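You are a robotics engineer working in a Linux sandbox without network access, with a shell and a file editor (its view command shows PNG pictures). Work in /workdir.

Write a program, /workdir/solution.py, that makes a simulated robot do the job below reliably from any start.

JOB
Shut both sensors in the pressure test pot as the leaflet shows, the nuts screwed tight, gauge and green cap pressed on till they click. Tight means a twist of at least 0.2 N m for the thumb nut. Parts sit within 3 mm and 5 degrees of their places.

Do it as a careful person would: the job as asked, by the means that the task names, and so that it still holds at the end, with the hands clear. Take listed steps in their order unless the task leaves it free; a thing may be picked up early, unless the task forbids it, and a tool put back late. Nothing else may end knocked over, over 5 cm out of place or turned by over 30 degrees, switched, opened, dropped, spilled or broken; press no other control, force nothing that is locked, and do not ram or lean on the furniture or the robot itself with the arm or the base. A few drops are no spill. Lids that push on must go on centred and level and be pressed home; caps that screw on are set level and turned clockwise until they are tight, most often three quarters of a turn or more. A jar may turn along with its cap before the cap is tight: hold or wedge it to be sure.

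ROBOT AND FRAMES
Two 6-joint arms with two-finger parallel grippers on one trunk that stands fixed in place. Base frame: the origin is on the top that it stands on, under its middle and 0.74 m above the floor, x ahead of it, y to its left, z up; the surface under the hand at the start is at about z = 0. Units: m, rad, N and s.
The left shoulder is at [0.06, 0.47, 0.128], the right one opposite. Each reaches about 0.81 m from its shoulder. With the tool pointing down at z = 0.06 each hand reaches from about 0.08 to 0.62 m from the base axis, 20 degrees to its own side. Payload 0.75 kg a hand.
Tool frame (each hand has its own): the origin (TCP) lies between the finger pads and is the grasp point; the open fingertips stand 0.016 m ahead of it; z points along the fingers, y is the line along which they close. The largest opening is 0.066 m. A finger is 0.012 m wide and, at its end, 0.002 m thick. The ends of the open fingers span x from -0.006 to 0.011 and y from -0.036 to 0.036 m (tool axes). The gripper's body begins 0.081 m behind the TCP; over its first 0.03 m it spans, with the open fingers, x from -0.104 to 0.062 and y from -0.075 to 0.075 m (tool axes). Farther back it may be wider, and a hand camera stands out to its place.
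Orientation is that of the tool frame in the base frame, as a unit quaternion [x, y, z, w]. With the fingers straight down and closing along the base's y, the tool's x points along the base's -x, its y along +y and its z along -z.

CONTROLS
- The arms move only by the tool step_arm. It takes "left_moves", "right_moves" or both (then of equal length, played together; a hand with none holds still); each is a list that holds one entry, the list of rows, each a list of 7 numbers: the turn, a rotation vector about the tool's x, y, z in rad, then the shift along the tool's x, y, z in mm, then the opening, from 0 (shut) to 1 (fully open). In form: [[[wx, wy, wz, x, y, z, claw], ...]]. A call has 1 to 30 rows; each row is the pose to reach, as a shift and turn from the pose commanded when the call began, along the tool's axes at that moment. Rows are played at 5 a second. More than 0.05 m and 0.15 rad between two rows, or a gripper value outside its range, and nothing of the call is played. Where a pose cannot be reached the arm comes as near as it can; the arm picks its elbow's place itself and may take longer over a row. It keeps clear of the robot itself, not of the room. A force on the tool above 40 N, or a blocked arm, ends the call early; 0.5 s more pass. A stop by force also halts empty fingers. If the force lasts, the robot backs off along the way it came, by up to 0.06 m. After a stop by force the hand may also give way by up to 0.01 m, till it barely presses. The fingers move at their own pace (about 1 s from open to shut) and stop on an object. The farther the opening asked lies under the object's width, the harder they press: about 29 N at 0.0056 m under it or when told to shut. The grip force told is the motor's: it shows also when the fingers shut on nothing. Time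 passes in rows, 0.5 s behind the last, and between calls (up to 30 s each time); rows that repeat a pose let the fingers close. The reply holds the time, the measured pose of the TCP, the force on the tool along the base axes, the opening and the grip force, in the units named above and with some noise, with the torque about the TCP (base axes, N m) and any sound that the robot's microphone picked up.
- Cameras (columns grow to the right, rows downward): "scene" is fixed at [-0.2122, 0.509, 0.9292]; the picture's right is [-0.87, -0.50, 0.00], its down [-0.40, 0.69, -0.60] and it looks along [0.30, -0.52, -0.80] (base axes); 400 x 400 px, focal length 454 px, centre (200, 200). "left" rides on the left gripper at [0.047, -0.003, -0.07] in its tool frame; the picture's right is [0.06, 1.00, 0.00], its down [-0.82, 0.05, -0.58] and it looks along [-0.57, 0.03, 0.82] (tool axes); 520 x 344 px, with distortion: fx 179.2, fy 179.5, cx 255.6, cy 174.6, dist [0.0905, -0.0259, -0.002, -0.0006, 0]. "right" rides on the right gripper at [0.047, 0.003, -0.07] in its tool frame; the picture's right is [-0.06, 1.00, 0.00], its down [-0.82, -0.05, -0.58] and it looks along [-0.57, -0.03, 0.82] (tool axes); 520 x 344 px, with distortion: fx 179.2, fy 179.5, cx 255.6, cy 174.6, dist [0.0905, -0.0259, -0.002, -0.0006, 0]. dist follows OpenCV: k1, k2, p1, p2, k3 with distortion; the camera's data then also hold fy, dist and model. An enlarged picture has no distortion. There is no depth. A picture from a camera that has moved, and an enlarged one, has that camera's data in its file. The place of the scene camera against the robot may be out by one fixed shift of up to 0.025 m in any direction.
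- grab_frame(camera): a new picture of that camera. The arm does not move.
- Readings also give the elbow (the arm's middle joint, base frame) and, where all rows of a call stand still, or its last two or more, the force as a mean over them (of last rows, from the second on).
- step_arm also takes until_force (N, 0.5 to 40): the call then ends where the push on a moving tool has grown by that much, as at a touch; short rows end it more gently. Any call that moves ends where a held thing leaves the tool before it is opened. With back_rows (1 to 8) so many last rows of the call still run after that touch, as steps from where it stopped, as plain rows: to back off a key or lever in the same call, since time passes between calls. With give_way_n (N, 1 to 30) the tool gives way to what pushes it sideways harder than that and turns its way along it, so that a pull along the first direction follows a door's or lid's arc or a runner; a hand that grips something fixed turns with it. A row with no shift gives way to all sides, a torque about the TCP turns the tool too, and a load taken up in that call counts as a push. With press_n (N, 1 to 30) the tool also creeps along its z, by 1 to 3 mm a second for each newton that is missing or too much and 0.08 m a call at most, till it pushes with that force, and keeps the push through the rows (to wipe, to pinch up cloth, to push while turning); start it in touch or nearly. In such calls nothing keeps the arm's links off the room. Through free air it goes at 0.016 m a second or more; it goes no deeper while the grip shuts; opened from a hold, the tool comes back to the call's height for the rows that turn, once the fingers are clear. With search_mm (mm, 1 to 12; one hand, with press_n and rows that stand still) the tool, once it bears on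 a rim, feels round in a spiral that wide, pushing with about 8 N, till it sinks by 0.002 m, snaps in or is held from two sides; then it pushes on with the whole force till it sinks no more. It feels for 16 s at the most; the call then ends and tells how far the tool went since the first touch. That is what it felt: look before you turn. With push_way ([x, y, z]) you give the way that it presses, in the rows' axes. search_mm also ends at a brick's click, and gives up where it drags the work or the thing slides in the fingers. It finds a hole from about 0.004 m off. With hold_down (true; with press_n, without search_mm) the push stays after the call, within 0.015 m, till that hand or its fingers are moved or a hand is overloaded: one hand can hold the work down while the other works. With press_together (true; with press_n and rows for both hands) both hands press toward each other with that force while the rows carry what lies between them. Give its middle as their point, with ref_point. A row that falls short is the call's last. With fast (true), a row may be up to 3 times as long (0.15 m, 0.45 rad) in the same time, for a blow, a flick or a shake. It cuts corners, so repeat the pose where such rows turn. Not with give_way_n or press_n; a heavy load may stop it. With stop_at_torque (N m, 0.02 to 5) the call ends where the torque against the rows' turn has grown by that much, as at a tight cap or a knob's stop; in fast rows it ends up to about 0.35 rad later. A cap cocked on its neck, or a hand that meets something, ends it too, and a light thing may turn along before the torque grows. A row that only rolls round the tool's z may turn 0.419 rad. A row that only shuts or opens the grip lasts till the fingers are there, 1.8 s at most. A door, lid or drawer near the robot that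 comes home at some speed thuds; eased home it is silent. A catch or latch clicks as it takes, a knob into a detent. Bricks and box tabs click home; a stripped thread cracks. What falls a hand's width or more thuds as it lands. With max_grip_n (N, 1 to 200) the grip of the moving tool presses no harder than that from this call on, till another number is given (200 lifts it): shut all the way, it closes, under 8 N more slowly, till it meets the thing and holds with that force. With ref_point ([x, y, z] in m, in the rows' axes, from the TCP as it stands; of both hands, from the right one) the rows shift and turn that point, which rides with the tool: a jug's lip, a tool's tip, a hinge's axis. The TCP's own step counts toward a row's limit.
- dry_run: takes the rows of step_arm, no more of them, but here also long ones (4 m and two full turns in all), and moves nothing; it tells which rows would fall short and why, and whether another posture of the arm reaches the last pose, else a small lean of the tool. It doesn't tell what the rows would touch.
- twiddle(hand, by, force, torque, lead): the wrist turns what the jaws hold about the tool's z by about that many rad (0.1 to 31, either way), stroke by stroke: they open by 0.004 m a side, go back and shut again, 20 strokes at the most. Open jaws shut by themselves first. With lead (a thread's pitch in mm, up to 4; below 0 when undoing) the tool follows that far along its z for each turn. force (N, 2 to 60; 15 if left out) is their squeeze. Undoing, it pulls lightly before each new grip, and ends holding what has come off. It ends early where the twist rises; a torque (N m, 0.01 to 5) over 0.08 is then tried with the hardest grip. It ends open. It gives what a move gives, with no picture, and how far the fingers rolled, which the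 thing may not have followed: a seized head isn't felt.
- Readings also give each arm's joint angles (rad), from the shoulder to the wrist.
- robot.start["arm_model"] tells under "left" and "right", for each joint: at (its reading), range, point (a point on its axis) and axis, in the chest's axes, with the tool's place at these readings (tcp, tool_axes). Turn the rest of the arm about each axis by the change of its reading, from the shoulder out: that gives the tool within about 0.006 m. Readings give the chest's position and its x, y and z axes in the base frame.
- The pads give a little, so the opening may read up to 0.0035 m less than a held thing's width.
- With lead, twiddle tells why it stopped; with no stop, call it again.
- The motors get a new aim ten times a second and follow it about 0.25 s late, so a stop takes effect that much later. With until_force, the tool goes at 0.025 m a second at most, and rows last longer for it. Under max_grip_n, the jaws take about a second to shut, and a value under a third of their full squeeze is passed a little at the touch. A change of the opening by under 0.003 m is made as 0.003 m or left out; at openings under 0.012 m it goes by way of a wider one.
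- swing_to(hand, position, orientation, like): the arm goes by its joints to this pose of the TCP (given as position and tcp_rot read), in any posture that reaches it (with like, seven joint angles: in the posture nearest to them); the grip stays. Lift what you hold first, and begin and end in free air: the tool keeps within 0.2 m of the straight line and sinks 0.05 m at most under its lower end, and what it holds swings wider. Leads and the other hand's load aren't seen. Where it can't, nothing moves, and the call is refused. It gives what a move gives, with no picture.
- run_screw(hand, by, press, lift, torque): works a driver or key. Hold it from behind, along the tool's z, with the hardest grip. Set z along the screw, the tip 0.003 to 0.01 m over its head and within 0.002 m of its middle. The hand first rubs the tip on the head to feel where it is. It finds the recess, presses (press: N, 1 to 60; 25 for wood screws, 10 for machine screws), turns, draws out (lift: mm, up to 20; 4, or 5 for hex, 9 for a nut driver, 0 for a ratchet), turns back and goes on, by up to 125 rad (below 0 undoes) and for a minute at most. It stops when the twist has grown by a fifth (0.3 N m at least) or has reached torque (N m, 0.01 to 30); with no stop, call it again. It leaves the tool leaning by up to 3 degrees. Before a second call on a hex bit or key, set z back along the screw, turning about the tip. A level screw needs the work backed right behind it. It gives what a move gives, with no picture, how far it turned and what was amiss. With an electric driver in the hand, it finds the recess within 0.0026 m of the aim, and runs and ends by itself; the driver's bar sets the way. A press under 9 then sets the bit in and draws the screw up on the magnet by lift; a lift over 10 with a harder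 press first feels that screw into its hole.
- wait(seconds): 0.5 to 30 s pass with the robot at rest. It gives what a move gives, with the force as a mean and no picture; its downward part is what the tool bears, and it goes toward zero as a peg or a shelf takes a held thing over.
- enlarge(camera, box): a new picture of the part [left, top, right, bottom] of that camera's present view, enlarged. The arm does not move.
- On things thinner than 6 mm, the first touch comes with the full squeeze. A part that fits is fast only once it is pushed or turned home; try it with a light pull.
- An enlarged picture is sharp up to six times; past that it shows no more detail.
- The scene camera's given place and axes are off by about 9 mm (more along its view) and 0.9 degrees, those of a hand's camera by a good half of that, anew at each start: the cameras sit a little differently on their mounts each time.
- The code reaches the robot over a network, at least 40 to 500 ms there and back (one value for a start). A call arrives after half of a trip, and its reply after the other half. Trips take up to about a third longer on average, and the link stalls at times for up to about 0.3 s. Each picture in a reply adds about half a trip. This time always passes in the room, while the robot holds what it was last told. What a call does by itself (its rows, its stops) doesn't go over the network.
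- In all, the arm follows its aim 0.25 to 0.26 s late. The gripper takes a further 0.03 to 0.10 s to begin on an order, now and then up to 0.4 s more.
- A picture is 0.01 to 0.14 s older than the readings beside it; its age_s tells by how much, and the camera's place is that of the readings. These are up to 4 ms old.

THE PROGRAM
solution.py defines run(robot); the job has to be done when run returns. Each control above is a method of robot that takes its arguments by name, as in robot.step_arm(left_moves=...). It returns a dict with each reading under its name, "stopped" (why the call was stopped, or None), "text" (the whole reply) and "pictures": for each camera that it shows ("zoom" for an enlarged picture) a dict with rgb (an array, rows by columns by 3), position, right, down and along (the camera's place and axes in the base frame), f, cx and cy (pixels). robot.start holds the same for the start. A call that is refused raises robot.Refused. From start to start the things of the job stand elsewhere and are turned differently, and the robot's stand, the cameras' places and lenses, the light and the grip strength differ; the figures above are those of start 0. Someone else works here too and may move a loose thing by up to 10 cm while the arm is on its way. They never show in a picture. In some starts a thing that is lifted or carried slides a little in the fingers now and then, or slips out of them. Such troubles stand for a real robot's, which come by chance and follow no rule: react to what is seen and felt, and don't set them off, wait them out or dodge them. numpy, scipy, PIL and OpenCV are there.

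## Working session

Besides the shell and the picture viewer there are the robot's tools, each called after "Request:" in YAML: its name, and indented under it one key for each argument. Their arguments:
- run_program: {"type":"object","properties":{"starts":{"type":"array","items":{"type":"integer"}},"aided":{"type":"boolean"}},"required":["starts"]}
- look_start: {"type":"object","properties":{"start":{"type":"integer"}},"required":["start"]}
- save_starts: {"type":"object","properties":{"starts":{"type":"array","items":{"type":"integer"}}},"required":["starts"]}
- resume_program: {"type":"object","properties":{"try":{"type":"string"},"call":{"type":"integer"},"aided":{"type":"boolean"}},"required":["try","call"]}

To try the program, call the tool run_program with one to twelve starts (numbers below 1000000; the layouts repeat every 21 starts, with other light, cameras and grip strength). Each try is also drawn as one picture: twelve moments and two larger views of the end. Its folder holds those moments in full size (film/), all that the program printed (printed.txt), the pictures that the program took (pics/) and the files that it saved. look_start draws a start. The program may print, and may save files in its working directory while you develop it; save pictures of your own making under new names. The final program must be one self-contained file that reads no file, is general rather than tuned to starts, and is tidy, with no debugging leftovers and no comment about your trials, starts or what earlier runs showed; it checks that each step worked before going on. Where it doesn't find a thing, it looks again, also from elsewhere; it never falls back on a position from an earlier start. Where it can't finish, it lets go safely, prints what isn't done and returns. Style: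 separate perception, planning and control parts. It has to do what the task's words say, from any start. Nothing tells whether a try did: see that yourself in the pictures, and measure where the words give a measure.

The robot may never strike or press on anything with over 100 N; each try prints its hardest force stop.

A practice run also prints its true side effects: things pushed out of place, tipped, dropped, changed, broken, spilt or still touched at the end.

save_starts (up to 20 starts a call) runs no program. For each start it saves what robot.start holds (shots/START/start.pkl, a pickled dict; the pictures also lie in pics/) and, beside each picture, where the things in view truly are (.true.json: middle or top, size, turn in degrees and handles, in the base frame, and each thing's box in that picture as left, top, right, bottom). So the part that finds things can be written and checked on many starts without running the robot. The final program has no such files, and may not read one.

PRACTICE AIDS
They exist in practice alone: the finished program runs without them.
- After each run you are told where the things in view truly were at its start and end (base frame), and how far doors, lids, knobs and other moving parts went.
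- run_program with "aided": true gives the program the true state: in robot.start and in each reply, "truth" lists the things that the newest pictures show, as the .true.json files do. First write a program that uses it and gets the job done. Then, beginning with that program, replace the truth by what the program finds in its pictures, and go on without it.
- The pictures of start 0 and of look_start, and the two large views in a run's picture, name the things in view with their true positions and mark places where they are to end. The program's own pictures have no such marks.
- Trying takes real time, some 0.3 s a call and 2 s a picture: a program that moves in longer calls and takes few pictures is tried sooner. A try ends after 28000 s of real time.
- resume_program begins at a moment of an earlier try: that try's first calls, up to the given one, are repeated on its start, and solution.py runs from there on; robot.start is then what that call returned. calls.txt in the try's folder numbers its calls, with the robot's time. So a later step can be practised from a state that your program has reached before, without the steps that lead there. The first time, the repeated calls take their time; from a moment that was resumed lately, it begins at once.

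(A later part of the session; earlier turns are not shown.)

```bash
cd /workdir && wc -l src/*.py && cat mk.sh && cat dev_head.py dev_tail.py && cat x.py
```

```text
  305 src/a_geometry.py
   94 src/b_parts.py
  485 src/c_perception.py
  270 src/d_finder.py
  187 src/e_planning.py
  195 src/f_control.py
  393 src/g_job.py
 1929 total
#!/bin/bash
# mk.sh experiment.py : builds solution.py = src + dev harness + experiment
cd /workdir; cat src/*.py dev_head.py dev_tail.py $1 > solution.py; python3 -c "import solution"


# ---------------------------------------------------------------- dev harness (not part of the final program)
import pickle, time, os, traceback
np.set_printoptions(precision=2,suppress=True,linewidth=170)
DM=np.array([1/DEG]*3+[1]*3)
TN={'test pot base':'base','lower seal':'lower seal','upper seal':'upper seal','sensor cradle':'cradle','clear barrel':'barrel','pot lid':'lid','thumb nut':'nut','pressure gauge':'gauge','inlet cap':'cap','finished sensor':'sensor','sensor holder':'holder','leaflet':'leaflet'}
def truth_pose(t):
    c=np.array(t['centre'])*1000
    T=shift(c[0],c[1],t['foot_top_z'][0]*1000)@turn(z=t['yaw']*DEG)
    return T@shift(y=15) if TN[t['name']]=='base' else T
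class Logged:
    def __init__(s,robot,n=0):
        s._r=robot; s.t=0; s.start=robot.start; s.n=n; s.log=[]; s.truth=list(robot.start.get('truth') or []); s.last=s.truth; s.Refused=robot.Refused
    def __getattr__(s,k):
        f=getattr(s._r,k)
        def call(**kw):
            s.n+=1
            r=f(**kw); s.t=r.get('t',s.t)
            if r.get('truth'): s.truth+=r['truth']; s.last=r['truth']
            q=dict(r); q['pictures']={c:{a:b for a,b in p.items() if a!='rgb'} for c,p in (r.get('pictures') or {}).items()}
            s.log.append((s.n,k,kw,q))
            if r.get('stopped') and 'torque grew' not in r['stopped']: print('STOPPED',r['stopped'][:110])
            if r.get('heard'): say('HEARD',r['heard'])
            return r
        return call
def patch(cls,name):
    def deco(fn):
        orig=getattr(cls,name)
        setattr(cls,name,lambda self,*a,**k: fn(orig,self,*a,**k))
    return deco

# ---------------------------------------------------------------- dev reporting
ROBOT=None; LOG=None; _print=print
def say(*a):
    _print('[%d|%.0fs]'%(ROBOT.n,ROBOT.t),*a,file=LOG,flush=True)
def print(*a):
    say(*a); _print('[%d]'%ROBOT.n,*a)
def truth_for(B,name):
    c=[t for t in ROBOT.last if TN.get(t['name'])==kind_of(name)]
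    if not c: return {}
    mid=apply(B.where(name),SHAPES[kind_of(name)].middle)
    t=min(c,key=lambda t:length(np.array(t['centre'])*1000-mid))
    return {k:v for k,v in t.items() if k in('centre','tilt','yaw','foot_top_z')}
FITS=[]
@patch(Eyes,'good')
def _(orig,self,fit):
    ok=orig(self,fit); FITS.append((fit,ok)); return ok
def show_fits(tag,names):
    last={f.name:(f,ok) for f,ok in FITS}
    say(tag,' '.join('%s%s:%d/%.2f/%.0f'%('' if ok else '!',n,f.count,f.share,f.surprise) for n,(f,ok) in last.items() if n in names or (f.count>=20 and not ok and f.share<0.3)))
    if FITS:
        im=np.clip(FITS[0][0].view.colour,0,255).astype(np.uint8)
        for n,(f,ok) in last.items():
            if hasattr(f,'outline'):
                for p,a in zip(f.outline.pixels,f.agreeing): cv2.circle(im,tuple(np.round(p*16).astype(int)),14,((0,255,0) if ok else (255,255,0)) if a else (255,0,255),-1,cv2.LINE_AA,4)
        cv2.imwrite('fit_%03d.jpg'%ROBOT.n,im[...,::-1])
@patch(Eyes,'look')
def _(orig,self,camera,*names):
    FITS.clear(); seen=orig(self,camera,*names); show_fits('  look '+camera,names); return seen
@patch(Finder,'take_stock')
def _(orig,self,view,*a):
    FITS.clear(); orig(self,view,*a); show_fits('  stock '+view.camera,()); say('  votes',{n:v for n,v in self.votes.items() if n in self.belief.parts})
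@patch(Arm,'settle')
def _(orig,self,T,within,*a,**k):
    n=ROBOT.n; r=orig(self,T,within,*a,**k); o,an=self.miss(T,FINGERTIP)
    if not r: say('  settle',within,r,'tries',ROBOT.n-n,o,'%.2f deg'%(an/DEG))
    return r
@patch(Arm,'approach')
def _(orig,self,T,beyond=0.0,free=True):
    r=orig(self,T,beyond,free)
    if beyond:
        for n in self.belief.carried_by(self.hand): say('  peck',n,JOB.offset(n),'F',self.reply[self.hand+'_contact_force'])
    return r
@patch(Arm,'push')
def _(orig,self,T,force,point):
    r=orig(self,T,force,point); o,an=self.miss(T,point)
    say('  push',force,[JOB.offset(n) for n in self.belief.carried_by(self.hand)],'miss',o,'%.2f deg'%(an/DEG),'F',self.reply[self.hand+'_contact_force'],self.heard); return r
@patch(Job,'pick')
def _(orig,self,arm,name,grasp):
    T=self.belief.where(name)@grasp
    say('pick',name,arm.hand,'at',T[:3,3],'lean %.0f'%((np.pi-tilt_of(T))/DEG),'q',self.belief.joints_for(arm.hand,T))
    orig(self,arm,name,grasp)
    say('held: width %.1f'%arm.width,'vs plan',step_of(grasp@self.belief.mean[name])*DM)
@patch(Job,'inspect')
def _(orig,self,arm,name):
    B=self.belief; before=B.between('base',name)
    try: orig(self,arm,name)
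    finally: say('inspect',name,self.offset(name),'tilt %.2f'%(tilt_of(B.between('base',name))/DEG),'change',step_of(inverse(before)@B.between('base',name))*DM)
@patch(Job,'release')
def _(orig,self,arm,name,*a):
    say('release',name,self.offset(name),'F',arm.reply[arm.hand+'_contact_force']); return orig(self,arm,name,*a)
@patch(Job,'stroke')
def _(orig,self,arm,name,low,angle,*a,**k):
    k0=len(ROBOT.log); B=self.belief; b0=B.where('base')
    try: return orig(self,arm,name,low,angle,*a,**k)
    finally:
        rs=[r for n,kind,kw,r in ROBOT.log[k0:] if 'stop_at_torque' in kw]
        if rs: r=rs[-1]; say('stroke',name,arm.hand,'low %.1f by %.2f turned %.2f'%(low,angle,r[arm.hand+'_joint angles'][6]-low),'w %.1f'%(r[arm.hand+'_gripper_width']*1e3),'Tz',r[arm.hand+'_ft_torque'][2],'stop' if r['stopped'] else '','gap %.2f'%self.gap_under(name),'pot',(step_of(inverse(b0)@B.where('base'))*DM)[2:5],'lid tilt %.1f'%(tilt_of(B.between('base','lid'))/DEG))
@patch(Job,'attempt')
def _(orig,self,step,name):
    B=self.belief; checkpoint(self,'%02d'%len(self.steps)); say('=====',self.steps[0][0])
    try: orig(self,step,name)
    finally:
        if name in B.parts: say('DONE?',name,self.offset(name),'tilt %.1f'%(tilt_of(B.between('base',name))/DEG),'yaw %.1f'%(bearing(B.between('base',name)[:3,0])/DEG),'truth',truth_for(B,name))
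@patch(Job,'survey')
def _(orig,self):
    if self.finder is None:
        orig(self); report(self)
def report(job):
    B=job.belief; out=[]
    for n in B.parts:
        c=[truth_pose(t) for t in ROBOT.truth[::-1] if TN.get(t['name'])==kind_of(n)]
        if c: out.append('%s %s'%(n,np.round((B.where(n)-min(c,key=lambda T:length(T[:3,3]-B.where(n)[:3,3])))[:3,3],0)))
    say('errors',' '.join(out))
    for h in HANDS: say('  ',h,B.mean[h+' joints']/DEG,'cam',step_of(inverse(B.mounts[h])@B.mean[h+' camera'])*DM,'fr',job.arms[h].friction.state.T[0]*1e3,job.arms[h].friction.state.T[1])
def checkpoint(job,tag):
    B=job.belief
    st=dict(n=ROBOT.n,belief={k:v for k,v in B.__dict__.items() if k not in('chains','parts','cache')},parts=list(B.parts),start={k:v for k,v in FIRST.items()},
            arms={h:dict(command=a.command,opening=a.opening,fs=a.friction.state,fc=a.friction.cov) for h,a in job.arms.items()},
            extra={k:v for k,v in job.__dict__.items() if k not in('belief','eyes','arms','robot','finder','steps')},left=len(job.steps),votes=job.finder.votes)
    pickle.dump(st,open('cp_%s.pkl'%tag.replace(' ','_'),'wb')); say('CHECKPOINT',tag)
def begin(robot,resume=None):
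    global ROBOT,FIRST,LOG,JOB
    LOG=open('log.txt','w'); ROBOT=Logged(robot); FIRST=robot.start
    if not resume:
        JOB=Job(ROBOT); return JOB
    st=pickle.load(open(resume,'rb')); FIRST=ROBOT.start=st['start']; ROBOT.n=st['n']
    JOB=job=Job(ROBOT); B=job.belief; B.__dict__.update(st['belief']); B.parts={n:SHAPES[kind_of(n)] for n in st['parts']}; job.__dict__.update(st['extra'])
    job.finder=Finder(B,job.eyes); job.finder.votes=st.get('votes') or {n:3 for n in B.parts}; job.steps=job.steps[-st.get('left',0):]
    for h,a in job.arms.items():
        d=st['arms'][h]; a.command,a.opening,a.friction.state,a.friction.cov=d['command'],d['opening'],d['fs'],d['fc']
    return job
def finish(job):
    report(job); pickle.dump(ROBOT.log,open('log.pkl','wb'))
def full(job):
    try:
        try: job.do()
        except (Trouble,ROBOT.Refused) as t: print('Giving up:',t); say(traceback.format_exc())
        job.retire()
        print('Not done: %d steps from %s'%(len(job.steps),job.steps[0][0]) if job.steps else 'The pot is shut.')
    except Exception: print(traceback.format_exc()[-600:]); say(traceback.format_exc())
    finish(job)
def run(robot):
    job=begin(robot,'/workdir/runs/031_start0/cp_lid.pkl'); job.steps=job.steps[7:]
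    full(job)
```

```bash
cd /workdir && cat src/g_job.py
```

```text
# ======================================================================
# The job: the leaflet's steps, each one checked before the next.
# ======================================================================

class Seat:
    """A part's place in the pot's frame. It comes down from `rise` above it, may first touch at `rim`,
    and goes without force as far as `drop`. Let go, it stays at `rest`."""

    def __init__(self, place, rise, rim, drop=0.0, rest=0.0, clicks=False):
        self.place, self.rise, self.rim, self.drop, self.rest, self.clicks = place, rise, rim, drop, rest, clicks


NUTS = ['nut 1', 'nut 2', 'nut 3']
SEATS = {
    'lower seal': Seat(shift(z=14), 128, 12, 11.2),
    'cradle': Seat(shift(z=26), 116, 3),
    'sensor 1': Seat(shift(y=SLOT, z=33), 109, 13),
    'sensor 2': Seat(shift(y=-SLOT, z=33), 109, 13),
    'barrel': Seat(shift(z=20), 122, 6),
    'upper seal': Seat(shift(z=104.3), 38, 5.9, 3.8),
    'lid': Seat(shift(z=107.8), 35, 16.2),
    **{name: Seat(shift(*rod[:2], 121.0), 28, 9.0, 5.8, 6.0) for name, rod in zip(NUTS, RODS)},
    'gauge': Seat(shift(z=131.3), 35, 11.5, 2.5, clicks=True),
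    'cap': Seat(shift(*INLET[:2], 24.1), 25, 11, 7.5, clicks=True),
}


class Job:
    TRIES = 4
    NUT_OPENING = 33.0
    TWIST = 0.33

    def __init__(self, robot):
        self.belief = Belief(robot.start)
        self.eyes = Eyes(robot, self.belief)
        self.arms = {hand: Arm(robot, self.belief, hand) for hand in HANDS}
        self.homes = dict(self.belief.joints)
        self.finder, self.origins, self.places = None, {}, {}
        self.steps = [('put in the ' + name, self.place, name) for name in list(SEATS)[:7]]
        for name in NUTS:
            self.steps += [('put on ' + name, self.place, name), ('run down ' + name, self.run_down, name)]
        self.steps += [('tighten ' + name, self.tighten, name) for name in NUTS * 2]
        self.steps += [('press on the ' + name, self.place, name) for name in ('gauge', 'cap')]

    def do(self):
        self.survey()
        while self.steps:
            self.attempt(*self.steps[0][1:])
            self.steps.pop(0)

    def attempt(self, step, name):
        for left in reversed(range(self.TRIES)):
            try:
                return step(name)
            except Trouble as trouble:
                print('Trouble:', trouble)
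                if not left:
                    raise
                self.recover(name)

    # ---- looking

    def visit(self, hand, target, *choices, reserved=(), **more):
        """Moves a hand to where its camera sees the target; tells whether there is such a place."""
        q = Room(self.belief, hand, reserved=reserved).viewpoint(np.array(target, float), *choices, **more)
        if q is not None:
            self.arms[hand].go(q)
            self.arms[hand].set_opening(OPEN)
        return q is not None

    def survey(self):
        for hand, arm in self.arms.items():
            arm.anchor()
            self.eyes.measure_fingers(hand)
        self.finder, views = Finder(self.belief, self.eyes), []
        for hand, side in zip(HANDS, (1, -1)):
            for target, distance, elevation, swing in (((150, 230, 0), 340, 72, 0), ((200, 200, 0), 330, 60, -45),
                                                       ((120, 200, 0), 330, 80, 50), ((200, 0, 30), 330, 55, 0)):
                if self.visit(hand, np.multiply(target, (1, side, 1)), [distance, distance + 40], [elevation],
                              turns=[side * swing]):
                    views.append(self.eyes.view(hand))
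                    self.finder.take_stock(views[-1])
                    if len(views) % 2 == 0:
                        self.finder.review(views)
        views.append(self.eyes.view('scene'))
        self.finder.take_stock(views[-1], [])
        self.finder.place_leaflet(views)
        self.eyes.denied.clear()
        self.search(STOCK)

    def search(self, names, near=(150, 0)):
        """Looks over the table, beginning near a spot, until each of these parts has been seen twice."""
        belief = self.belief
        spots = sorted(itertools.product((20, 160, 300), (-400, -260, -110, 110, 260, 400)),
                       key=lambda spot: length(np.subtract(spot, near)))
        for look in range(len(spots) + 8):
            missing = self.finder.missing(names)
            if not missing or not spots:
                break
            guessed = [name for name in missing if name in belief.parts]
            spot = belief.where(guessed[look % len(guessed)])[:2, 3] if guessed and look % 3 < 2 else spots.pop(0)
            hand = HANDS[int(spot[1] < 0)]
            turns = np.roll((0, 35, -35, 70, -70), -look)
            if not belief.carried_by(hand) and self.visit(hand, (*spot, 0), (270, 310, 360), (85, 75, 62), turns=turns):
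                self.finder.take_stock(self.eyes.view(hand), names)
        lost = [name for name in names if name not in belief.parts]
        if lost:
            raise Trouble('the %s is not to be found' % ', '.join(lost))

    def watch(self, hand, work=()):
        """Parks a hand where it sees the pot from the side and is clear of the other one at these poses."""
        belief, worker = self.belief, other_than(hand)
        postures = [q for q in (belief.joints_for(worker, T) for T in work) if q is not None]
        reserved = [body for q in postures for body in belief.arm_bodies(worker, q)]
        if not self.visit(hand, apply(belief.where('base'), (0, 0, 70)), (300, 340, 400, 470), (33, 42, 55),
                          reserved=reserved):
            self.arms[hand].go(self.homes[hand])

    def sees(self, *names, first=HANDS[0]):
        """Looks with both hands' cameras and tells whether they show these parts."""
        return set(names) <= self.eyes.look(first, *names) | self.eyes.look(other_than(first), *names)

    def loose_parts(self):
        return [name for name in STOCK if name in self.belief.parts and self.belief.parents[name] is None]

    # ---- taking a part

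    def fetch(self, name):
        """Picks the part up with the hand that can place it, unless it is in a hand. Gives that arm."""
        belief, seat, handling = self.belief, SEATS[name], HANDLING[kind_of(name)]
        if belief.parents[name] in HANDS:
            return self.arms[belief.parents[name]]
        doubtful = [other for other in self.loose_parts() if other in self.eyes.denied]
        for other in doubtful:
            self.finder.distrust(other)
        self.search(sorted({name, *doubtful}, key=STOCK.index), belief.where(name)[:2, 3])
        plan = plan_transfer(belief, name, belief.where('base') @ seat.place, 0 if seat.clicks else seat.drop, seat.rise)
        if plan is None:
            raise Trouble('no hand can bring the %s to its place' % name)
        hand, grasp, place = plan
        self.watch(other_than(hand), [shift(z=height) @ T @ grasp for T, heights in (
            (belief.where(name), (0, 60)), (place, (0, seat.rise))) for height in heights])
        self.places[name] = inverse(belief.where('base')) @ place
        self.pick(self.arms[hand], name, grasp)
        return self.arms[hand]

    def pick(self, arm, name, grasp):
        belief, handling = self.belief, HANDLING[kind_of(name)]
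        arm.go(arm.joints_for(shift(z=55) @ belief.where(name) @ grasp, afresh=True))
        arm.set_opening(handling.opening)
        for height in (26, 0):
            if name not in self.eyes.look(arm.hand, name):
                raise Trouble('the %s is not where it was' % name)
            T = shift(z=height) @ belief.where(name) @ grasp
            arm.glide(shift(z=8) @ T)
            arm.settle(T, 1.0 if height == 0 else 3.0)
        arm.set_opening(0.0, max_grip_n=200)
        if not -4.5 < arm.width - handling.width < 2.5:
            raise Trouble('the fingers missed the %s' % name)
        self.origins[name] = belief.where(name)
        belief.attach(name, arm.hand)
        aside = apply(belief.mean[name] @ grasp, FINGERTIP)[1]
        belief.mean[name] = shift(y=-aside) @ belief.mean[name]
        belief.loosen(name, spread(2, 0.7))
        arm.glide(shift(z=32) @ arm.tool)
        if not self.holds(arm, name):
            raise Trouble('the %s is not in the hand' % name)

    def holds(self, arm, name):
        return arm.width > max(1.0, HANDLING[kind_of(name)].width - 5) and name in self.eyes.look(arm.hand, name)

    # ---- placing a part

    def aim(self, name, place, height):
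        """The tool's pose with the held part this high over its place."""
        return self.belief.where('base') @ shift(z=height) @ place @ inverse(self.belief.mean[name])

    def offset(self, name):
        """Where the part is against its place."""
        return self.belief.between('base', name)[:3, 3] - SEATS[name].place[:3, 3]

    def inspect(self, arm, name):
        """Measures the held part against the pot."""
        self.belief.loosen(name, spread(0.3, 0.15))
        if not self.sees(name, 'base', first=arm.hand):
            raise Trouble('the %s is not seen over the pot' % name)

    def place(self, name):
        """Brings a part from where it is to its place in the pot."""
        seat = SEATS[name]
        if self.is_seated(name) and not seat.clicks:
            return
        arm = self.fetch(name)
        place = self.places[name]
        arm.go(arm.joints_for(self.aim(name, place, seat.rise), afresh=True))
        self.inspect(arm, name)
        arm.settle(self.aim(name, place, self.offset(name)[2]), 1.5)
        arm.glide(self.aim(name, place, seat.rim + (12 if name == 'lower seal' else 7)), 7.0)
        if name == 'lower seal':
            self.hook_on(arm, name, place)
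        else:
            self.insert(arm, name, place)
        if seat.clicks:
            self.press_home(arm, name, place)
        self.release(arm, name, shift(z=seat.rest) @ place)
        if not self.sees(name, 'base', first=arm.hand) or not self.is_seated(name):
            raise Trouble('the %s is not in its place' % name)

    def is_seated(self, name):
        if name not in self.belief.parts or self.belief.parents[name] != 'base':
            return False
        offset, tilt = self.offset(name), tilt_of(self.belief.between('base', name))
        tilt_allowed = 3.0 if name in ('lower seal', 'barrel', 'lid') else 4.5 if name != 'cap' else 8.0
        return length(offset[:2]) < 2.5 and offset[2] < SEATS[name].rest + 2.5 and tilt < tilt_allowed * DEG

    def hook_on(self, arm, name, place):
        """A finger does not fit between ring and boss, so the far side is hooked on and the near side let fall."""
        drop = SEATS[name].drop
        grip = apply(place @ inverse(self.belief.mean[name]), FINGERTIP) * (1, 1, 0) + place[2, 3] * UP
        near = unit(grip * (1, 1, 0))
        hooked = pose(grip) @ turn(*np.cross(near, UP) * 4.5 * DEG) @ pose(-grip) @ place
        arm.settle(self.aim(name, hooked, 23), 1.0)
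        self.inspect(arm, name)
        arm.settle(self.aim(name, hooked, 21), 0.8)
        arm.glide(self.aim(name, hooked, drop + 3), 3.0, free=False)
        arm.glide(self.aim(name, pose(0.8 * near) @ hooked, drop), 2.0, free=False)

    def insert(self, arm, name, place):
        """Pecks until the part goes past the rim of its seat, then lowers it as far as it goes without force."""
        seat, bias = SEATS[name], np.zeros(3)
        depth = min(seat.rim - seat.drop, 3.5)
        for peck in range(24):
            if peck % 2 == 0:
                if peck:
                    arm.glide(shift(z=6) @ arm.tool, free=False)
                self.inspect(arm, name)
                arm.settle(self.aim(name, place, seat.rim + 3), 1.0)
            arm.approach(self.aim(name, pose(bias) @ place, seat.rim + 0.5), 4.0, free=False)
            if self.offset(name)[2] < seat.rim - 0.55 * depth:
                break
            bias -= 0.3 * self.offset(name) * (1, 1, 0)
        else:
            raise Trouble('the %s does not go in' % name)
        if self.offset(name)[2] > seat.drop + 1:
            arm.glide(self.aim(name, place, seat.drop - 0.5), 3.0, free=False)
        self.inspect(arm, name)
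        if self.offset(name)[2] > seat.drop + 2.5:
            raise Trouble('the %s is not down' % name)

    def press_home(self, arm, name, place):
        """Presses harder and harder, easing off in between, until the part clicks."""
        arm.heard = ''
        for force in (8, 15, 21, 26, 8, 28, 8, 30):
            clicked = 'snap' in arm.heard or 'click' in arm.heard
            arm.push(self.aim(name, place, max(0.0, self.offset(name)[2] - 2)), 12 if clicked else force,
                     self.belief.mean[name][:3, 3])
            if clicked:
                break
        arm.relax()
        if 'snap' not in arm.heard and 'click' not in arm.heard:
            raise Trouble('the %s did not click' % name)

    def release(self, arm, name, place, parent='base'):
        arm.set_opening(HANDLING[kind_of(name)].loose)
        self.belief.put(name, place, spread(2, 1.5), parent)
        arm.glide(shift(z=40) @ arm.tool, free=False)

    # ---- screwing the nuts down

    def gap_under(self, name):
        return self.belief.between('lid', name)[2, 3] - LID_TOP

    def on_nut(self, hand, name, roll=None):
        """The tool's pose upright on the nut, with the wrist at this roll."""
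        belief = self.belief
        T = pose(belief.where(name)[:3, 3], belief.where('base')[:3, :3]) @ shift(z=3.5 + FINGERTIP[2]) @ DOWN
        if roll is None:
            return T
        q = belief.joints_for(hand, T)
        if q is None:
            raise Trouble('the %s hand cannot reach the %s' % (hand, name))
        return belief.tool_at(hand, np.r_[q[:5], roll])

    def take_station(self, name):
        """Brings the hand that can turn the nut farthest in one stroke over it. Gives its arm and that span."""
        belief = self.belief
        spans = {hand: Room(belief, hand, ignore=(name, other_than(hand))).sweep(self.on_nut(hand, name), self.NUT_OPENING)
                 for hand in HANDS}
        hand = max(HANDS, key=lambda hand: np.ptp(spans[hand]) - length(belief.between(name, hand)[:2, 3]) / 250)
        arm, (low, high) = self.arms[hand], spans[hand]
        if high - low < 0.8:
            raise Trouble('no hand can turn the %s' % name)
        self.watch(other_than(hand), [self.on_nut(hand, name, roll) for roll in np.linspace(low, high, 8)])
        arm.go(arm.joints_for(shift(z=35) @ self.on_nut(hand, name, low), afresh=True))
        arm.set_opening(self.NUT_OPENING)
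        if not self.sees(name, 'base', first=hand):
            raise Trouble('the %s is not on its rod' % name)
        arm.glide(shift(z=8) @ self.on_nut(hand, name, low))
        return arm, low, high

    def stroke(self, arm, name, low, angle, pace, **limits):
        """Winds the wrist back, grips the nut and turns it clockwise. Tells whether the twist stopped that."""
        belief = self.belief
        if arm.joints[5] > low + 0.05:
            arm.roll(low - arm.joints[5])
        arm.settle(self.on_nut(arm.hand, name, low), 1.2)
        arm.opening = 0.0
        arm.roll(angle, pace, **limits)
        stop, turned, width = arm.reply['stopped'] or '', arm.joints[5] - low, arm.width
        arm.set_opening(self.NUT_OPENING)
        if not 19 < width < 27:
            raise Trouble('the fingers missed the %s' % name)
        belief.mean[name] = shift(z=-min(turned / (2 * np.pi), max(0.0, self.gap_under(name)))) @ belief.mean[name]
        belief.loosen(name, spread(0.2, (0.1, 0.1, 0.2)))
        belief.loosen('base', spread((0, 0, 1), (1, 1, 0)))
        if 'base' not in self.eyes.look(other_than(arm.hand), 'base', name):
            self.eyes.look(arm.hand, 'base', name)
        return 'torque' in stop or 'twist' in stop

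    def run_down(self, name):
        """Stops short of the lid: one nut that bears on it alone would lever it up."""
        arm, low, high = self.take_station(name)
        for _ in range(int(50 / (high - low))):
            if self.gap_under(name) < 1.2:
                return arm.glide(shift(z=35) @ arm.tool, free=False)
            angle = min(high - low, 2 * np.pi * (self.gap_under(name) - 0.8))
            self.stroke(arm, name, low, angle, 0.41, stop_at_torque=0.15, max_grip_n=12)
        raise Trouble('the %s does not run down' % name)

    def tighten(self, name):
        arm, low, high = self.take_station(name)
        angle = min(high - low, 2.7)
        for _ in range(int(20 / angle)):
            stalled = self.stroke(arm, name, low, angle, 0.15, stop_at_torque=self.TWIST, max_grip_n=200)
            if stalled and self.gap_under(name) < 1.0:
                return arm.glide(shift(z=35) @ arm.tool, free=False)
        raise Trouble('the %s does not get tight' % name)

    # ---- when something has gone wrong

    def back_off(self, arm, name=None):
        """Lifts a hand straight out of the work; a part that it no longer holds is forgotten."""
        belief = self.belief
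        arm.relax()
        for held in belief.carried_by(arm.hand):
            if not self.holds(arm, held):
                belief.attach(held, None)
        if not belief.carried_by(arm.hand) and arm.opening < 1:
            arm.set_opening(HANDLING[kind_of(name)].loose if name else OPEN)
        for _ in range(8):
            if Room(belief, arm.hand).gaps(arm.joints, arm.width).min() > 10 and belief.where(arm.hand)[2, 3] > 60:
                break
            arm.glide(shift(z=25) @ arm.tool, free=False)

    def recover(self, name):
        """Gets the hands clear and finds out where the part is now."""
        belief = self.belief
        for arm in self.arms.values():
            self.back_off(arm, name)
        if name in belief.parts and belief.parents[name] in HANDS:
            return
        if name in belief.parts and belief.parents[name] == 'base' and self.sees(name, 'base'):
            return
        near = belief.where(name)[:2, 3]
        belief.parts.pop(name, None)
        self.search([name], near)

    def retire(self):
        """Sets down what a hand still holds, and takes the hands away."""
        belief = self.belief
        for hand, arm in self.arms.items():
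            try:
                self.back_off(arm)
                for name in belief.carried_by(hand):
                    T = self.origins[name] @ inverse(belief.mean[name])
                    arm.go(arm.joints_for(shift(z=30) @ T, afresh=True))
                    arm.glide(shift(z=1) @ T, 4.0, free=False)
                    self.release(arm, name, self.origins[name], None)
                arm.go(self.homes[hand])
            except Trouble as trouble:
                print('Trouble:', trouble)


def run(robot):
    job = Job(robot)
    try:
        job.do()
    except (Trouble, robot.Refused) as trouble:
        print('Giving up:', trouble)
    job.retire()
    print('Not done: ' + ', '.join(step[0] for step in job.steps) if job.steps else 'The pot is shut.')
```

```bash
cd /workdir && cat src/a_geometry.py src/b_parts.py
```

```text
import functools
import itertools

import cv2
import numpy as np
from scipy.spatial.transform import Rotation

# ======================================================================
# Geometry. Lengths are in mm, poses are 4 x 4 matrices.
# ======================================================================

DEG = np.pi / 180
UP = np.array([0.0, 0.0, 1.0])


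def pose(position=(0, 0, 0), rotation=None):
    T = np.eye(4)
    T[:3, 3] = position
    if rotation is not None:
        T[:3, :3] = rotation
    return T


def shift(x=0.0, y=0.0, z=0.0):
    return pose((x, y, z))


def turn(x=0.0, y=0.0, z=0.0):
    """The pose that only turns, by this rotation vector."""
    return pose(rotation=cv2.Rodrigues(np.array([x, y, z], float))[0])


def inverse(T):
    return pose(-T[:3, :3].T @ T[:3, 3], T[:3, :3].T)


def apply(T, points):
    return np.asarray(points, float) @ T[:3, :3].T + T[:3, 3]


def step_pose(step):
    """The pose for a step [rotation vector, shift]."""
    return shift(*step[3:]) @ turn(*step[:3])


def step_of(T):
    return np.r_[Rotation.from_matrix(T[:3, :3]).as_rotvec(), T[:3, 3]]


def adjoint(T):
    """Carries a small step from the frame T to the frame that T is given in."""
    R, p = T[:3, :3], T[:3, 3]
    return np.block([[R, np.zeros((3, 3))], [np.cross(p, R.T).T, R]])


def unit(v):
    v = np.asarray(v, float)
    return v / np.maximum(np.linalg.norm(v, axis=-1, keepdims=True), 1e-12)


def length(v):
    return float(np.linalg.norm(v))


def wrap(angle, period=2 * np.pi):
    return (angle + period / 2) % period - period / 2


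def bearing(v):
    return float(np.arctan2(v[1], v[0]))


def compass(angle):
    return np.array([np.cos(angle), np.sin(angle), 0.0])


def tilt_of(T):
    return float(np.arccos(np.clip(T[2, 2], -1, 1)))


class Round:
    """An upright cylinder, cone or tube. `skin` and `top` name how its faces look."""

    def __init__(self, skin, radius, z0, z1, at=(0, 0), top_radius=None, bore=0.0, top=None):
        self.skin, self.top = skin, top or skin
        self.r0, self.r1 = radius, radius if top_radius is None else top_radius
        self.z0, self.z1, self.bore = z0, z1, bore
        self.at = np.array([at[0], at[1], 0.0])
        self.slope = (self.r1 - self.r0) / (z1 - z0)
        self.aside = bool(self.at.any())

    def hit(self, eye, rays):
        """How far along each ray the solid is met, and whether on its top."""
        o = eye - self.at
        dx, dy, dz = rays.T
        cap_z, cap_r = (self.z1, self.r1) if o[2] > self.z1 else (self.z0, self.r0)
        t = (cap_z - o[2]) / dz
        rho = np.hypot(o[0] + t * dx, o[1] + t * dy)
        cap = np.where((t > 0) & (rho <= cap_r) & (rho >= self.bore), t, np.inf)
        best = cap
        walls = [(self.r0 + self.slope * (o[2] - self.z0), self.slope, -1)]
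        if self.bore:
            walls.append((self.bore, 0.0, 1))
        for r, k, side in walls:
            a = dx * dx + dy * dy - (k * dz) ** 2
            b = o[0] * dx + o[1] * dy - k * r * dz
            disc = b * b - a * (o[0] ** 2 + o[1] ** 2 - r * r)
            t = (-b + side * np.sqrt(np.maximum(disc, 0))) / a
            z = o[2] + t * dz
            met = (disc > 0) & (t > 0) & (z >= self.z0) & (z <= self.z1)
            best = np.minimum(best, np.where(met, t, np.inf))
        return best, (best == cap) & (o[2] > self.z1)

    def edges(self, eye, spacing):
        """Points and tangents on the rims and on the outline seen from `eye`."""
        points, tangents = [], []
        rims = [(self.r0, self.z0), (self.r1, self.z1)] if self.z1 - self.z0 > 0.1 else [(self.r1, self.z1)]
        if self.bore:
            rims += [(self.bore, z) for _, z in rims]
        for r, z in rims:
            a = np.linspace(0, 2 * np.pi, max(10, int(2 * np.pi * r / spacing)), endpoint=False)
            points.append(np.c_[r * np.cos(a), r * np.sin(a), np.full(len(a), z)])
            tangents.append(np.c_[-np.sin(a), np.cos(a), np.zeros(len(a))])
        o = eye - self.at
        cosine = (self.r0 + self.slope * (o[2] - self.z0)) / max(np.hypot(o[0], o[1]), 1e-9)
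        count = int(round((self.z1 - self.z0) / spacing))
        if abs(cosine) < 1 and count:
            s = (np.arange(count)[:, None] + 0.5) / count
            for side in (-1, 1):
                out = compass(bearing(o) + side * np.arccos(cosine))
                foot, head = out * self.r0 + UP * self.z0, out * self.r1 + UP * self.z1
                points.append(foot + s * (head - foot))
                tangents.append(np.tile(unit(head - foot), (count, 1)))
        return np.vstack(points) + self.at, np.vstack(tangents)

    def distance(self, points):
        """How far the points are from the solid, about; below zero inside."""
        p = points - self.at
        rho = np.hypot(p[..., 0], p[..., 1])
        radial = rho - max(self.r0, self.r1)
        if self.bore:
            radial = np.maximum(radial, self.bore - rho)
        axial = np.maximum(self.z0 - p[..., 2], p[..., 2] - self.z1)
        return np.hypot(np.maximum(radial, 0), np.maximum(axial, 0)) + np.minimum(np.maximum(radial, axial), 0)


class Prism:
    """The convex solid between two flat faces, whose corners are given in the same order."""

    aside = True

    def __init__(self, skin, first, second, top=None):
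        self.skin, self.top = skin, top or skin
        self.corners = np.array([first, second], float)
        low, high = self.corners
        ends = [np.cross(face[1] - face[0], face[2] - face[1]) for face in (low, high)]
        normals = unit(np.vstack([np.cross(np.roll(low, -1, axis=0) - low, high - low), *ends]))
        anchors = np.vstack([low, low[0], high[0]])
        self.normals = normals * np.sign(((anchors - self.corners.mean(axis=(0, 1))) * normals).sum(axis=1))[:, None]
        self.offsets = (self.normals * anchors).sum(axis=1)

    def hit(self, eye, rays):
        along = rays @ self.normals.T
        t = (self.offsets - self.normals @ eye) / along
        entries = np.where(along < 0, t, -np.inf)
        near, far = entries.max(axis=1), np.where(along < 0, np.inf, t).min(axis=1)
        return np.where((near < far) & (near > 0), near, np.inf), near == entries[:, -1]

    def edges(self, eye, spacing):
        low, high = self.corners
        starts = np.vstack([low, high, low])
        spans = np.vstack([np.roll(low, -1, axis=0), np.roll(high, -1, axis=0), high]) - starts
        counts = np.round(np.linalg.norm(spans, axis=1) / spacing).astype(int)
        which = np.repeat(np.arange(len(starts)), counts)
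        share = np.concatenate([(np.arange(n) + 0.5) / max(n, 1) for n in counts])
        return starts[which] + share[:, None] * spans[which], unit(spans)[which]

    def distance(self, points):
        beyond = points @ self.normals.T - self.offsets
        if len(self.normals) > 6:
            return beyond.max(axis=-1)
        return np.linalg.norm(np.maximum(beyond, 0), axis=-1) + np.minimum(beyond.max(axis=-1), 0)


def block(skin, x, y, z, top=None, top_x=None, top_y=None):
    """A box along the axes, which may taper to `top_x` and `top_y`."""
    faces = [[(xs[i], ys[j], height) for i, j in ((0, 0), (1, 0), (1, 1), (0, 1))]
             for xs, ys, height in ((x, y, z[0]), (top_x or x, top_y or y, z[1]))]
    return Prism(skin, *faces, top)


def slab(skin, width, thickness, height, rounding, inset=0.0):
    """An upright plate with rounded corners."""
    radius = rounding - inset
    profile = [(np.sign(np.cos(corner)) * (width / 2 - rounding) + radius * np.cos(corner + more),
                np.sign(np.sin(corner)) * (height / 2 - rounding) + radius * np.sin(corner + more) + height / 2)
               for corner in np.radians([45, 135, 225, 315]) for more in np.radians([-45, -22.5, 0, 22.5, 45])]
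    return Prism(skin, *[[(x, y, z) for x, z in profile] for y in (-thickness / 2, thickness / 2)])


class Shape:
    """A rigid body made of solids."""

    def __init__(self, *solids):
        self.solids = solids
        self.points = np.vstack([solid.edges(np.array([1e4, 0, 0]), 8.0)[0] for solid in solids])
        self.low, self.high = self.points.min(axis=0), self.points.max(axis=0)
        self.middle = (self.low + self.high) / 2
        self.radius = np.linalg.norm(self.points - self.middle, axis=1).max() + 1

    def distance(self, points):
        return np.min([solid.distance(points) for solid in self.solids], axis=0)


def gap_between(A, a, B, b, limit):
    """The distance between two placed shapes, or `limit` if it is more."""
    T = inverse(B) @ A
    if length(apply(T, a.middle) - b.middle) > a.radius + b.radius + limit:
        return limit
    for T, first, second in ((T, a, b), (inverse(T), b, a)):
        points = apply(T, first.points)
        points = points[np.all((points > second.low - abs(limit)) & (points < second.high + abs(limit)), axis=1)]
        if len(points):
            limit = min(limit, second.distance(points).min())
    return limit


@functools.lru_cache(None)
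def bar(radius, span):
    return Shape(Round('robot', radius, 0, span))


def link(start, end, radius):
    """Pose and shape of a round bar between two points."""
    span = np.subtract(end, start)
    side = unit(np.cross(span, (0.36, 0.48, 0.8)))
    return pose(start, np.c_[side, np.cross(unit(span), side), unit(span)]), bar(radius, round(length(span)))


class Chain:
    """The kinematics of one arm."""

    JOINTS = [0, 1, 3, 4, 5, 6]

    def __init__(self, model, chest):
        self.home = np.array(model['at'])[self.JOINTS]
        self.limits = np.array(model['range'])[self.JOINTS]
        self.pivots = apply(chest, np.array(model['point'])[self.JOINTS] * 1000)
        self.axes = unit(np.array(model['axis'])[self.JOINTS]) @ chest[:3, :3].T
        axes = Rotation.from_matrix(np.array(model['tool_axes']).T).as_matrix()
        self.tool = chest @ pose(np.array(model['tcp']) * 1000, axes)
        self.shoulder, self.elbow, self.wrist = self.pivots[[1, 2, 4]]

    def forward(self, q):
        """The tool's pose, its Jacobian in the tool's frame, and the joints' places."""
        R, p = np.eye(3), np.zeros(3)
        axes, pivots = np.zeros((6, 3)), np.zeros((6, 3))
        for i in range(6):
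            axes[i], pivots[i] = R @ self.axes[i], R @ self.pivots[i] + p
            R = R @ cv2.Rodrigues(self.axes[i] * (q[i] - self.home[i]))[0]
            p = pivots[i] - R @ self.pivots[i]
        T = pose(p, R) @ self.tool
        R = T[:3, :3]
        return T, np.vstack([(axes @ R).T, (np.cross(axes, T[:3, 3] - pivots) @ R).T]), pivots

    def refine(self, T, q):
        """The joint angles near q that put the tool at T, or None."""
        q = np.array(q, float)
        for _ in range(12):
            reached, J, _ = self.forward(q)
            miss = step_of(inverse(reached) @ T)
            if length(miss[:3]) < 1e-5 and length(miss[3:]) < 3e-3:
                return q
            change = np.linalg.lstsq(J, miss, rcond=None)[0]
            q += change * min(1.0, 0.6 / np.abs(change).max())
        return None

    def solve(self, T):
        """The joint angles, elbow up, that put the tool at T, or None."""
        upper, fore = length(self.elbow - self.shoulder), length(self.wrist - self.elbow)

        def posture(wrist):
            out = wrist - self.shoulder
            span = length(out)
            lift = np.arccos(np.clip((upper ** 2 + span ** 2 - fore ** 2) / (2 * upper * span), -1, 1))
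            bend = np.arccos(np.clip((upper ** 2 + fore ** 2 - span ** 2) / (2 * upper * fore), -1, 1))
            return np.array([bearing(out), -np.arcsin(out[2] / span) - lift, -bend])

        wrist = apply(T @ inverse(self.tool), self.wrist)
        if length(wrist - self.shoulder) > upper + fore - 2:
            return None
        change = posture(wrist) - posture(self.wrist)
        q = self.home.copy()
        q[:3] += wrap(change[0]) * np.sign(self.axes[0, 2]), change[1], change[2]
        for joint in (4, 5):
            reached, J, _ = self.forward(q)
            axis, which = reached[:3, :3] @ J[:3, joint], 2 if joint == 4 else 0
            now, wanted = (v - axis * (v @ axis) for v in (reached[:3, which], T[:3, which]))
            q[joint] += np.arctan2(np.cross(now, wanted) @ axis, now @ wanted)
        q = self.refine(T, q)
        return None if q is None else wrap(q)

    def margin(self, q):
        """How far the nearest joint is from its limit."""
        return float(np.minimum(q - self.limits[:, 0], self.limits[:, 1] - q).min())


# ======================================================================
# The parts and the robot: their sizes and looks.
# ======================================================================

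HANDS = ('left', 'right')
OPEN = 66.0
FINGERTIP = np.array([3.5, 0.0, 14.56])

# How a face stands out: by its lightness, its red against green and its blue against green (all as
# logarithms), and how much a step in lightness of either sign counts as well.
SKINS = {
    'ground': (0, 0, 0, 0), 'robot': (-1, 0, 0, 0), 'black': (-1, 0, 0, 0), 'hole': (-1, 0, 0, 0),
    'white': (1, 0, 0, 0), 'red': (0, 1, 0, 0), 'green': (0, -1, -0.5, 0), 'blue': (0, -0.7, 0.7, 0),
    'yellow': (0, 0, -1, 0), 'yellow top': (1, 0, -1, 0), 'brass': (0, 0.3, -1, 0), 'wood': (0, 1, -0.5, 0),
    'steel': (0, 0, 1.5, 0.6), 'steel top': (0, 0, 1.5, 0.6), 'glass': (0, -3, 1, 0.2),
    'paper': (0, 0, 1.5, 0.2),
}
SKIN_NUMBER = {skin: number for number, skin in enumerate(SKINS)}
SKIN_WEIGHTS = np.array(list(SKINS.values()), float)

RODS = [62 * compass(angle * DEG) for angle in (90, 210, 330)]
ROD_TOP = 130.0
INLET = np.array([0.0, -91.1, 0.0])
INLET_TOP = 35.2
SLOT = 10.05
LID_TOP = 13.2

SHAPES = {
    'base': Shape(
        Round('steel', 74, 1, 13.3), Round('steel', 74, 13.3, 14, top_radius=73.3, top='steel top'),
        Round('steel', 44.5, 14, 24), Round('steel', 44.5, 24, 26, top_radius=42.5, top='steel top'),
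        block('steel', (-13.5, 13.5), (-103.7, -70), (0, 14.1), top='steel top'),
        Round('brass', 6.5, 14.1, 24.1, INLET), Round('brass', 3.7, 24.1, INLET_TOP - 0.7, INLET),
        Round('brass', 3.7, INLET_TOP - 0.7, INLET_TOP, INLET, top_radius=3),
        *[Round('steel', 3, 14, ROD_TOP - 3, rod) for rod in RODS],
        *[Round('steel', 2.5, ROD_TOP - 3, ROD_TOP, rod, top_radius=2) for rod in RODS]),
    'lower seal': Shape(Round('black', 52.5, 0, 6, bore=45.5)),
    'upper seal': Shape(Round('red', 54, 5.7, 8, bore=45.4), Round('red', 54, 0, 5.7, bore=50.5)),
    'cradle': Shape(
        block('yellow', (-37, 37), (-21, 21), (0, 5)),
        *[block('yellow', (-37, 37), y, (5, 20), top='yellow top') for y in ((-21, -16.5), (-3.6, 3.6), (16.5, 21))],
        *[block('yellow', x, (-21, 21), (5, 20), top='yellow top') for x in ((-37, -34.6), (34.6, 37))]),
    'sensor': Shape(slab('black', 68, 9.9, 30.5, 9), slab('black', 68, 11.7, 30.5, 9, 0.9),
                    Round('steel', 5.5, 30.5, 34.5), Round('steel', 4.35, 34.5, 55.5), Round('steel', 3.6, 55.5, 68)),
    'barrel': Shape(Round('glass', 50, 0, 90, bore=45.3)),
    'lid': Shape(
        Round('blue', 44.5, 0, 6), Round('blue', 72, 6, 12.2), Round('blue', 72, 12.2, 13.2, top_radius=71),
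        Round('brass', 10.9, 13.2, 34.7), Round('brass', 10.9, 34.7, 35, top_radius=10.6),
        Round('hole', 4.3, 35, 35.02), *[Round('hole', 3.55, 13.2, 13.22, rod) for rod in RODS]),
    'nut': Shape(Round('brass', 7.5, 0, 5), Round('brass', 12.37, 5, 14), Round('brass', 12.37, 14, 15, top_radius=11.3)),
    'gauge': Shape(Round('brass', 4, 0, 12), Round('brass', 7.6, 12, 20),
                   Round('black', 24.9, 20.5, 42.3), Round('black', 24.9, 42.3, 43, top_radius=24.2),
                   Round('white', 22.85, 43, 43.02)),
    'cap': Shape(Round('green', 6.7, 0, 13), Round('green', 6.7, 13, 14, top_radius=5.9)),
    'holder': Shape(block('wood', (-75, 75), (-34, 34), (0, 16))),
    'leaflet': Shape(block('paper', (-210, 210), (-97, 97), (0, 265), top_y=(34, 42))),
}

MAST = [(np.eye(4), Shape(Round('robot', 52, 0, 62), Round('robot', 35, 62, 106))),
        link((-3, 0, 100), (-195, 0, 710), 23)]
ARM_FOOT = Shape(Round('robot', 113, 0, 91))


def across(side, opening, inner, outer):
    return tuple(sorted((side * (opening / 2 + inner), side * (opening / 2 + outer))))


def finger(side, opening, spare=0.0):
    """One finger in the tool's frame; `spare` makes it that much stouter."""
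    return block('robot', (-23.3 - spare, 20 + spare), across(side, opening, 6 - spare, 28.8 + spare),
                 (-45, 14.56 + spare), top_x=(-1.46 - spare, 8.54 + spare),
                 top_y=across(side, opening, -0.1 - spare, 1.56 + spare))


@functools.lru_cache(None)
def gripper(opening):
    """The fingers, and the rest of the hand with its cameras, for an opening in whole mm."""
    return Shape(finger(1, opening, 0.4), finger(-1, opening, 0.4)), Shape(
        *[block('robot', (-25, 27), across(side, opening, 4, 30), (-73, -40)) for side in (1, -1)],
        block('robot', (-19, 19), (-75, 75), (-102, -72)),
        block('robot', (-43, -19), (-13, 13), (-135, -85)),
        block('robot', (-110, -58), (-26, 26), (-145, -88)),
        block('robot', (19, 63), (-12, 12), (-97, -76)),
        Round('robot', 42, -225, -102))


def kind_of(name):
    return name.rstrip(' 123')


def other_than(hand):
    return HANDS[1 - HANDS.index(hand)]
```

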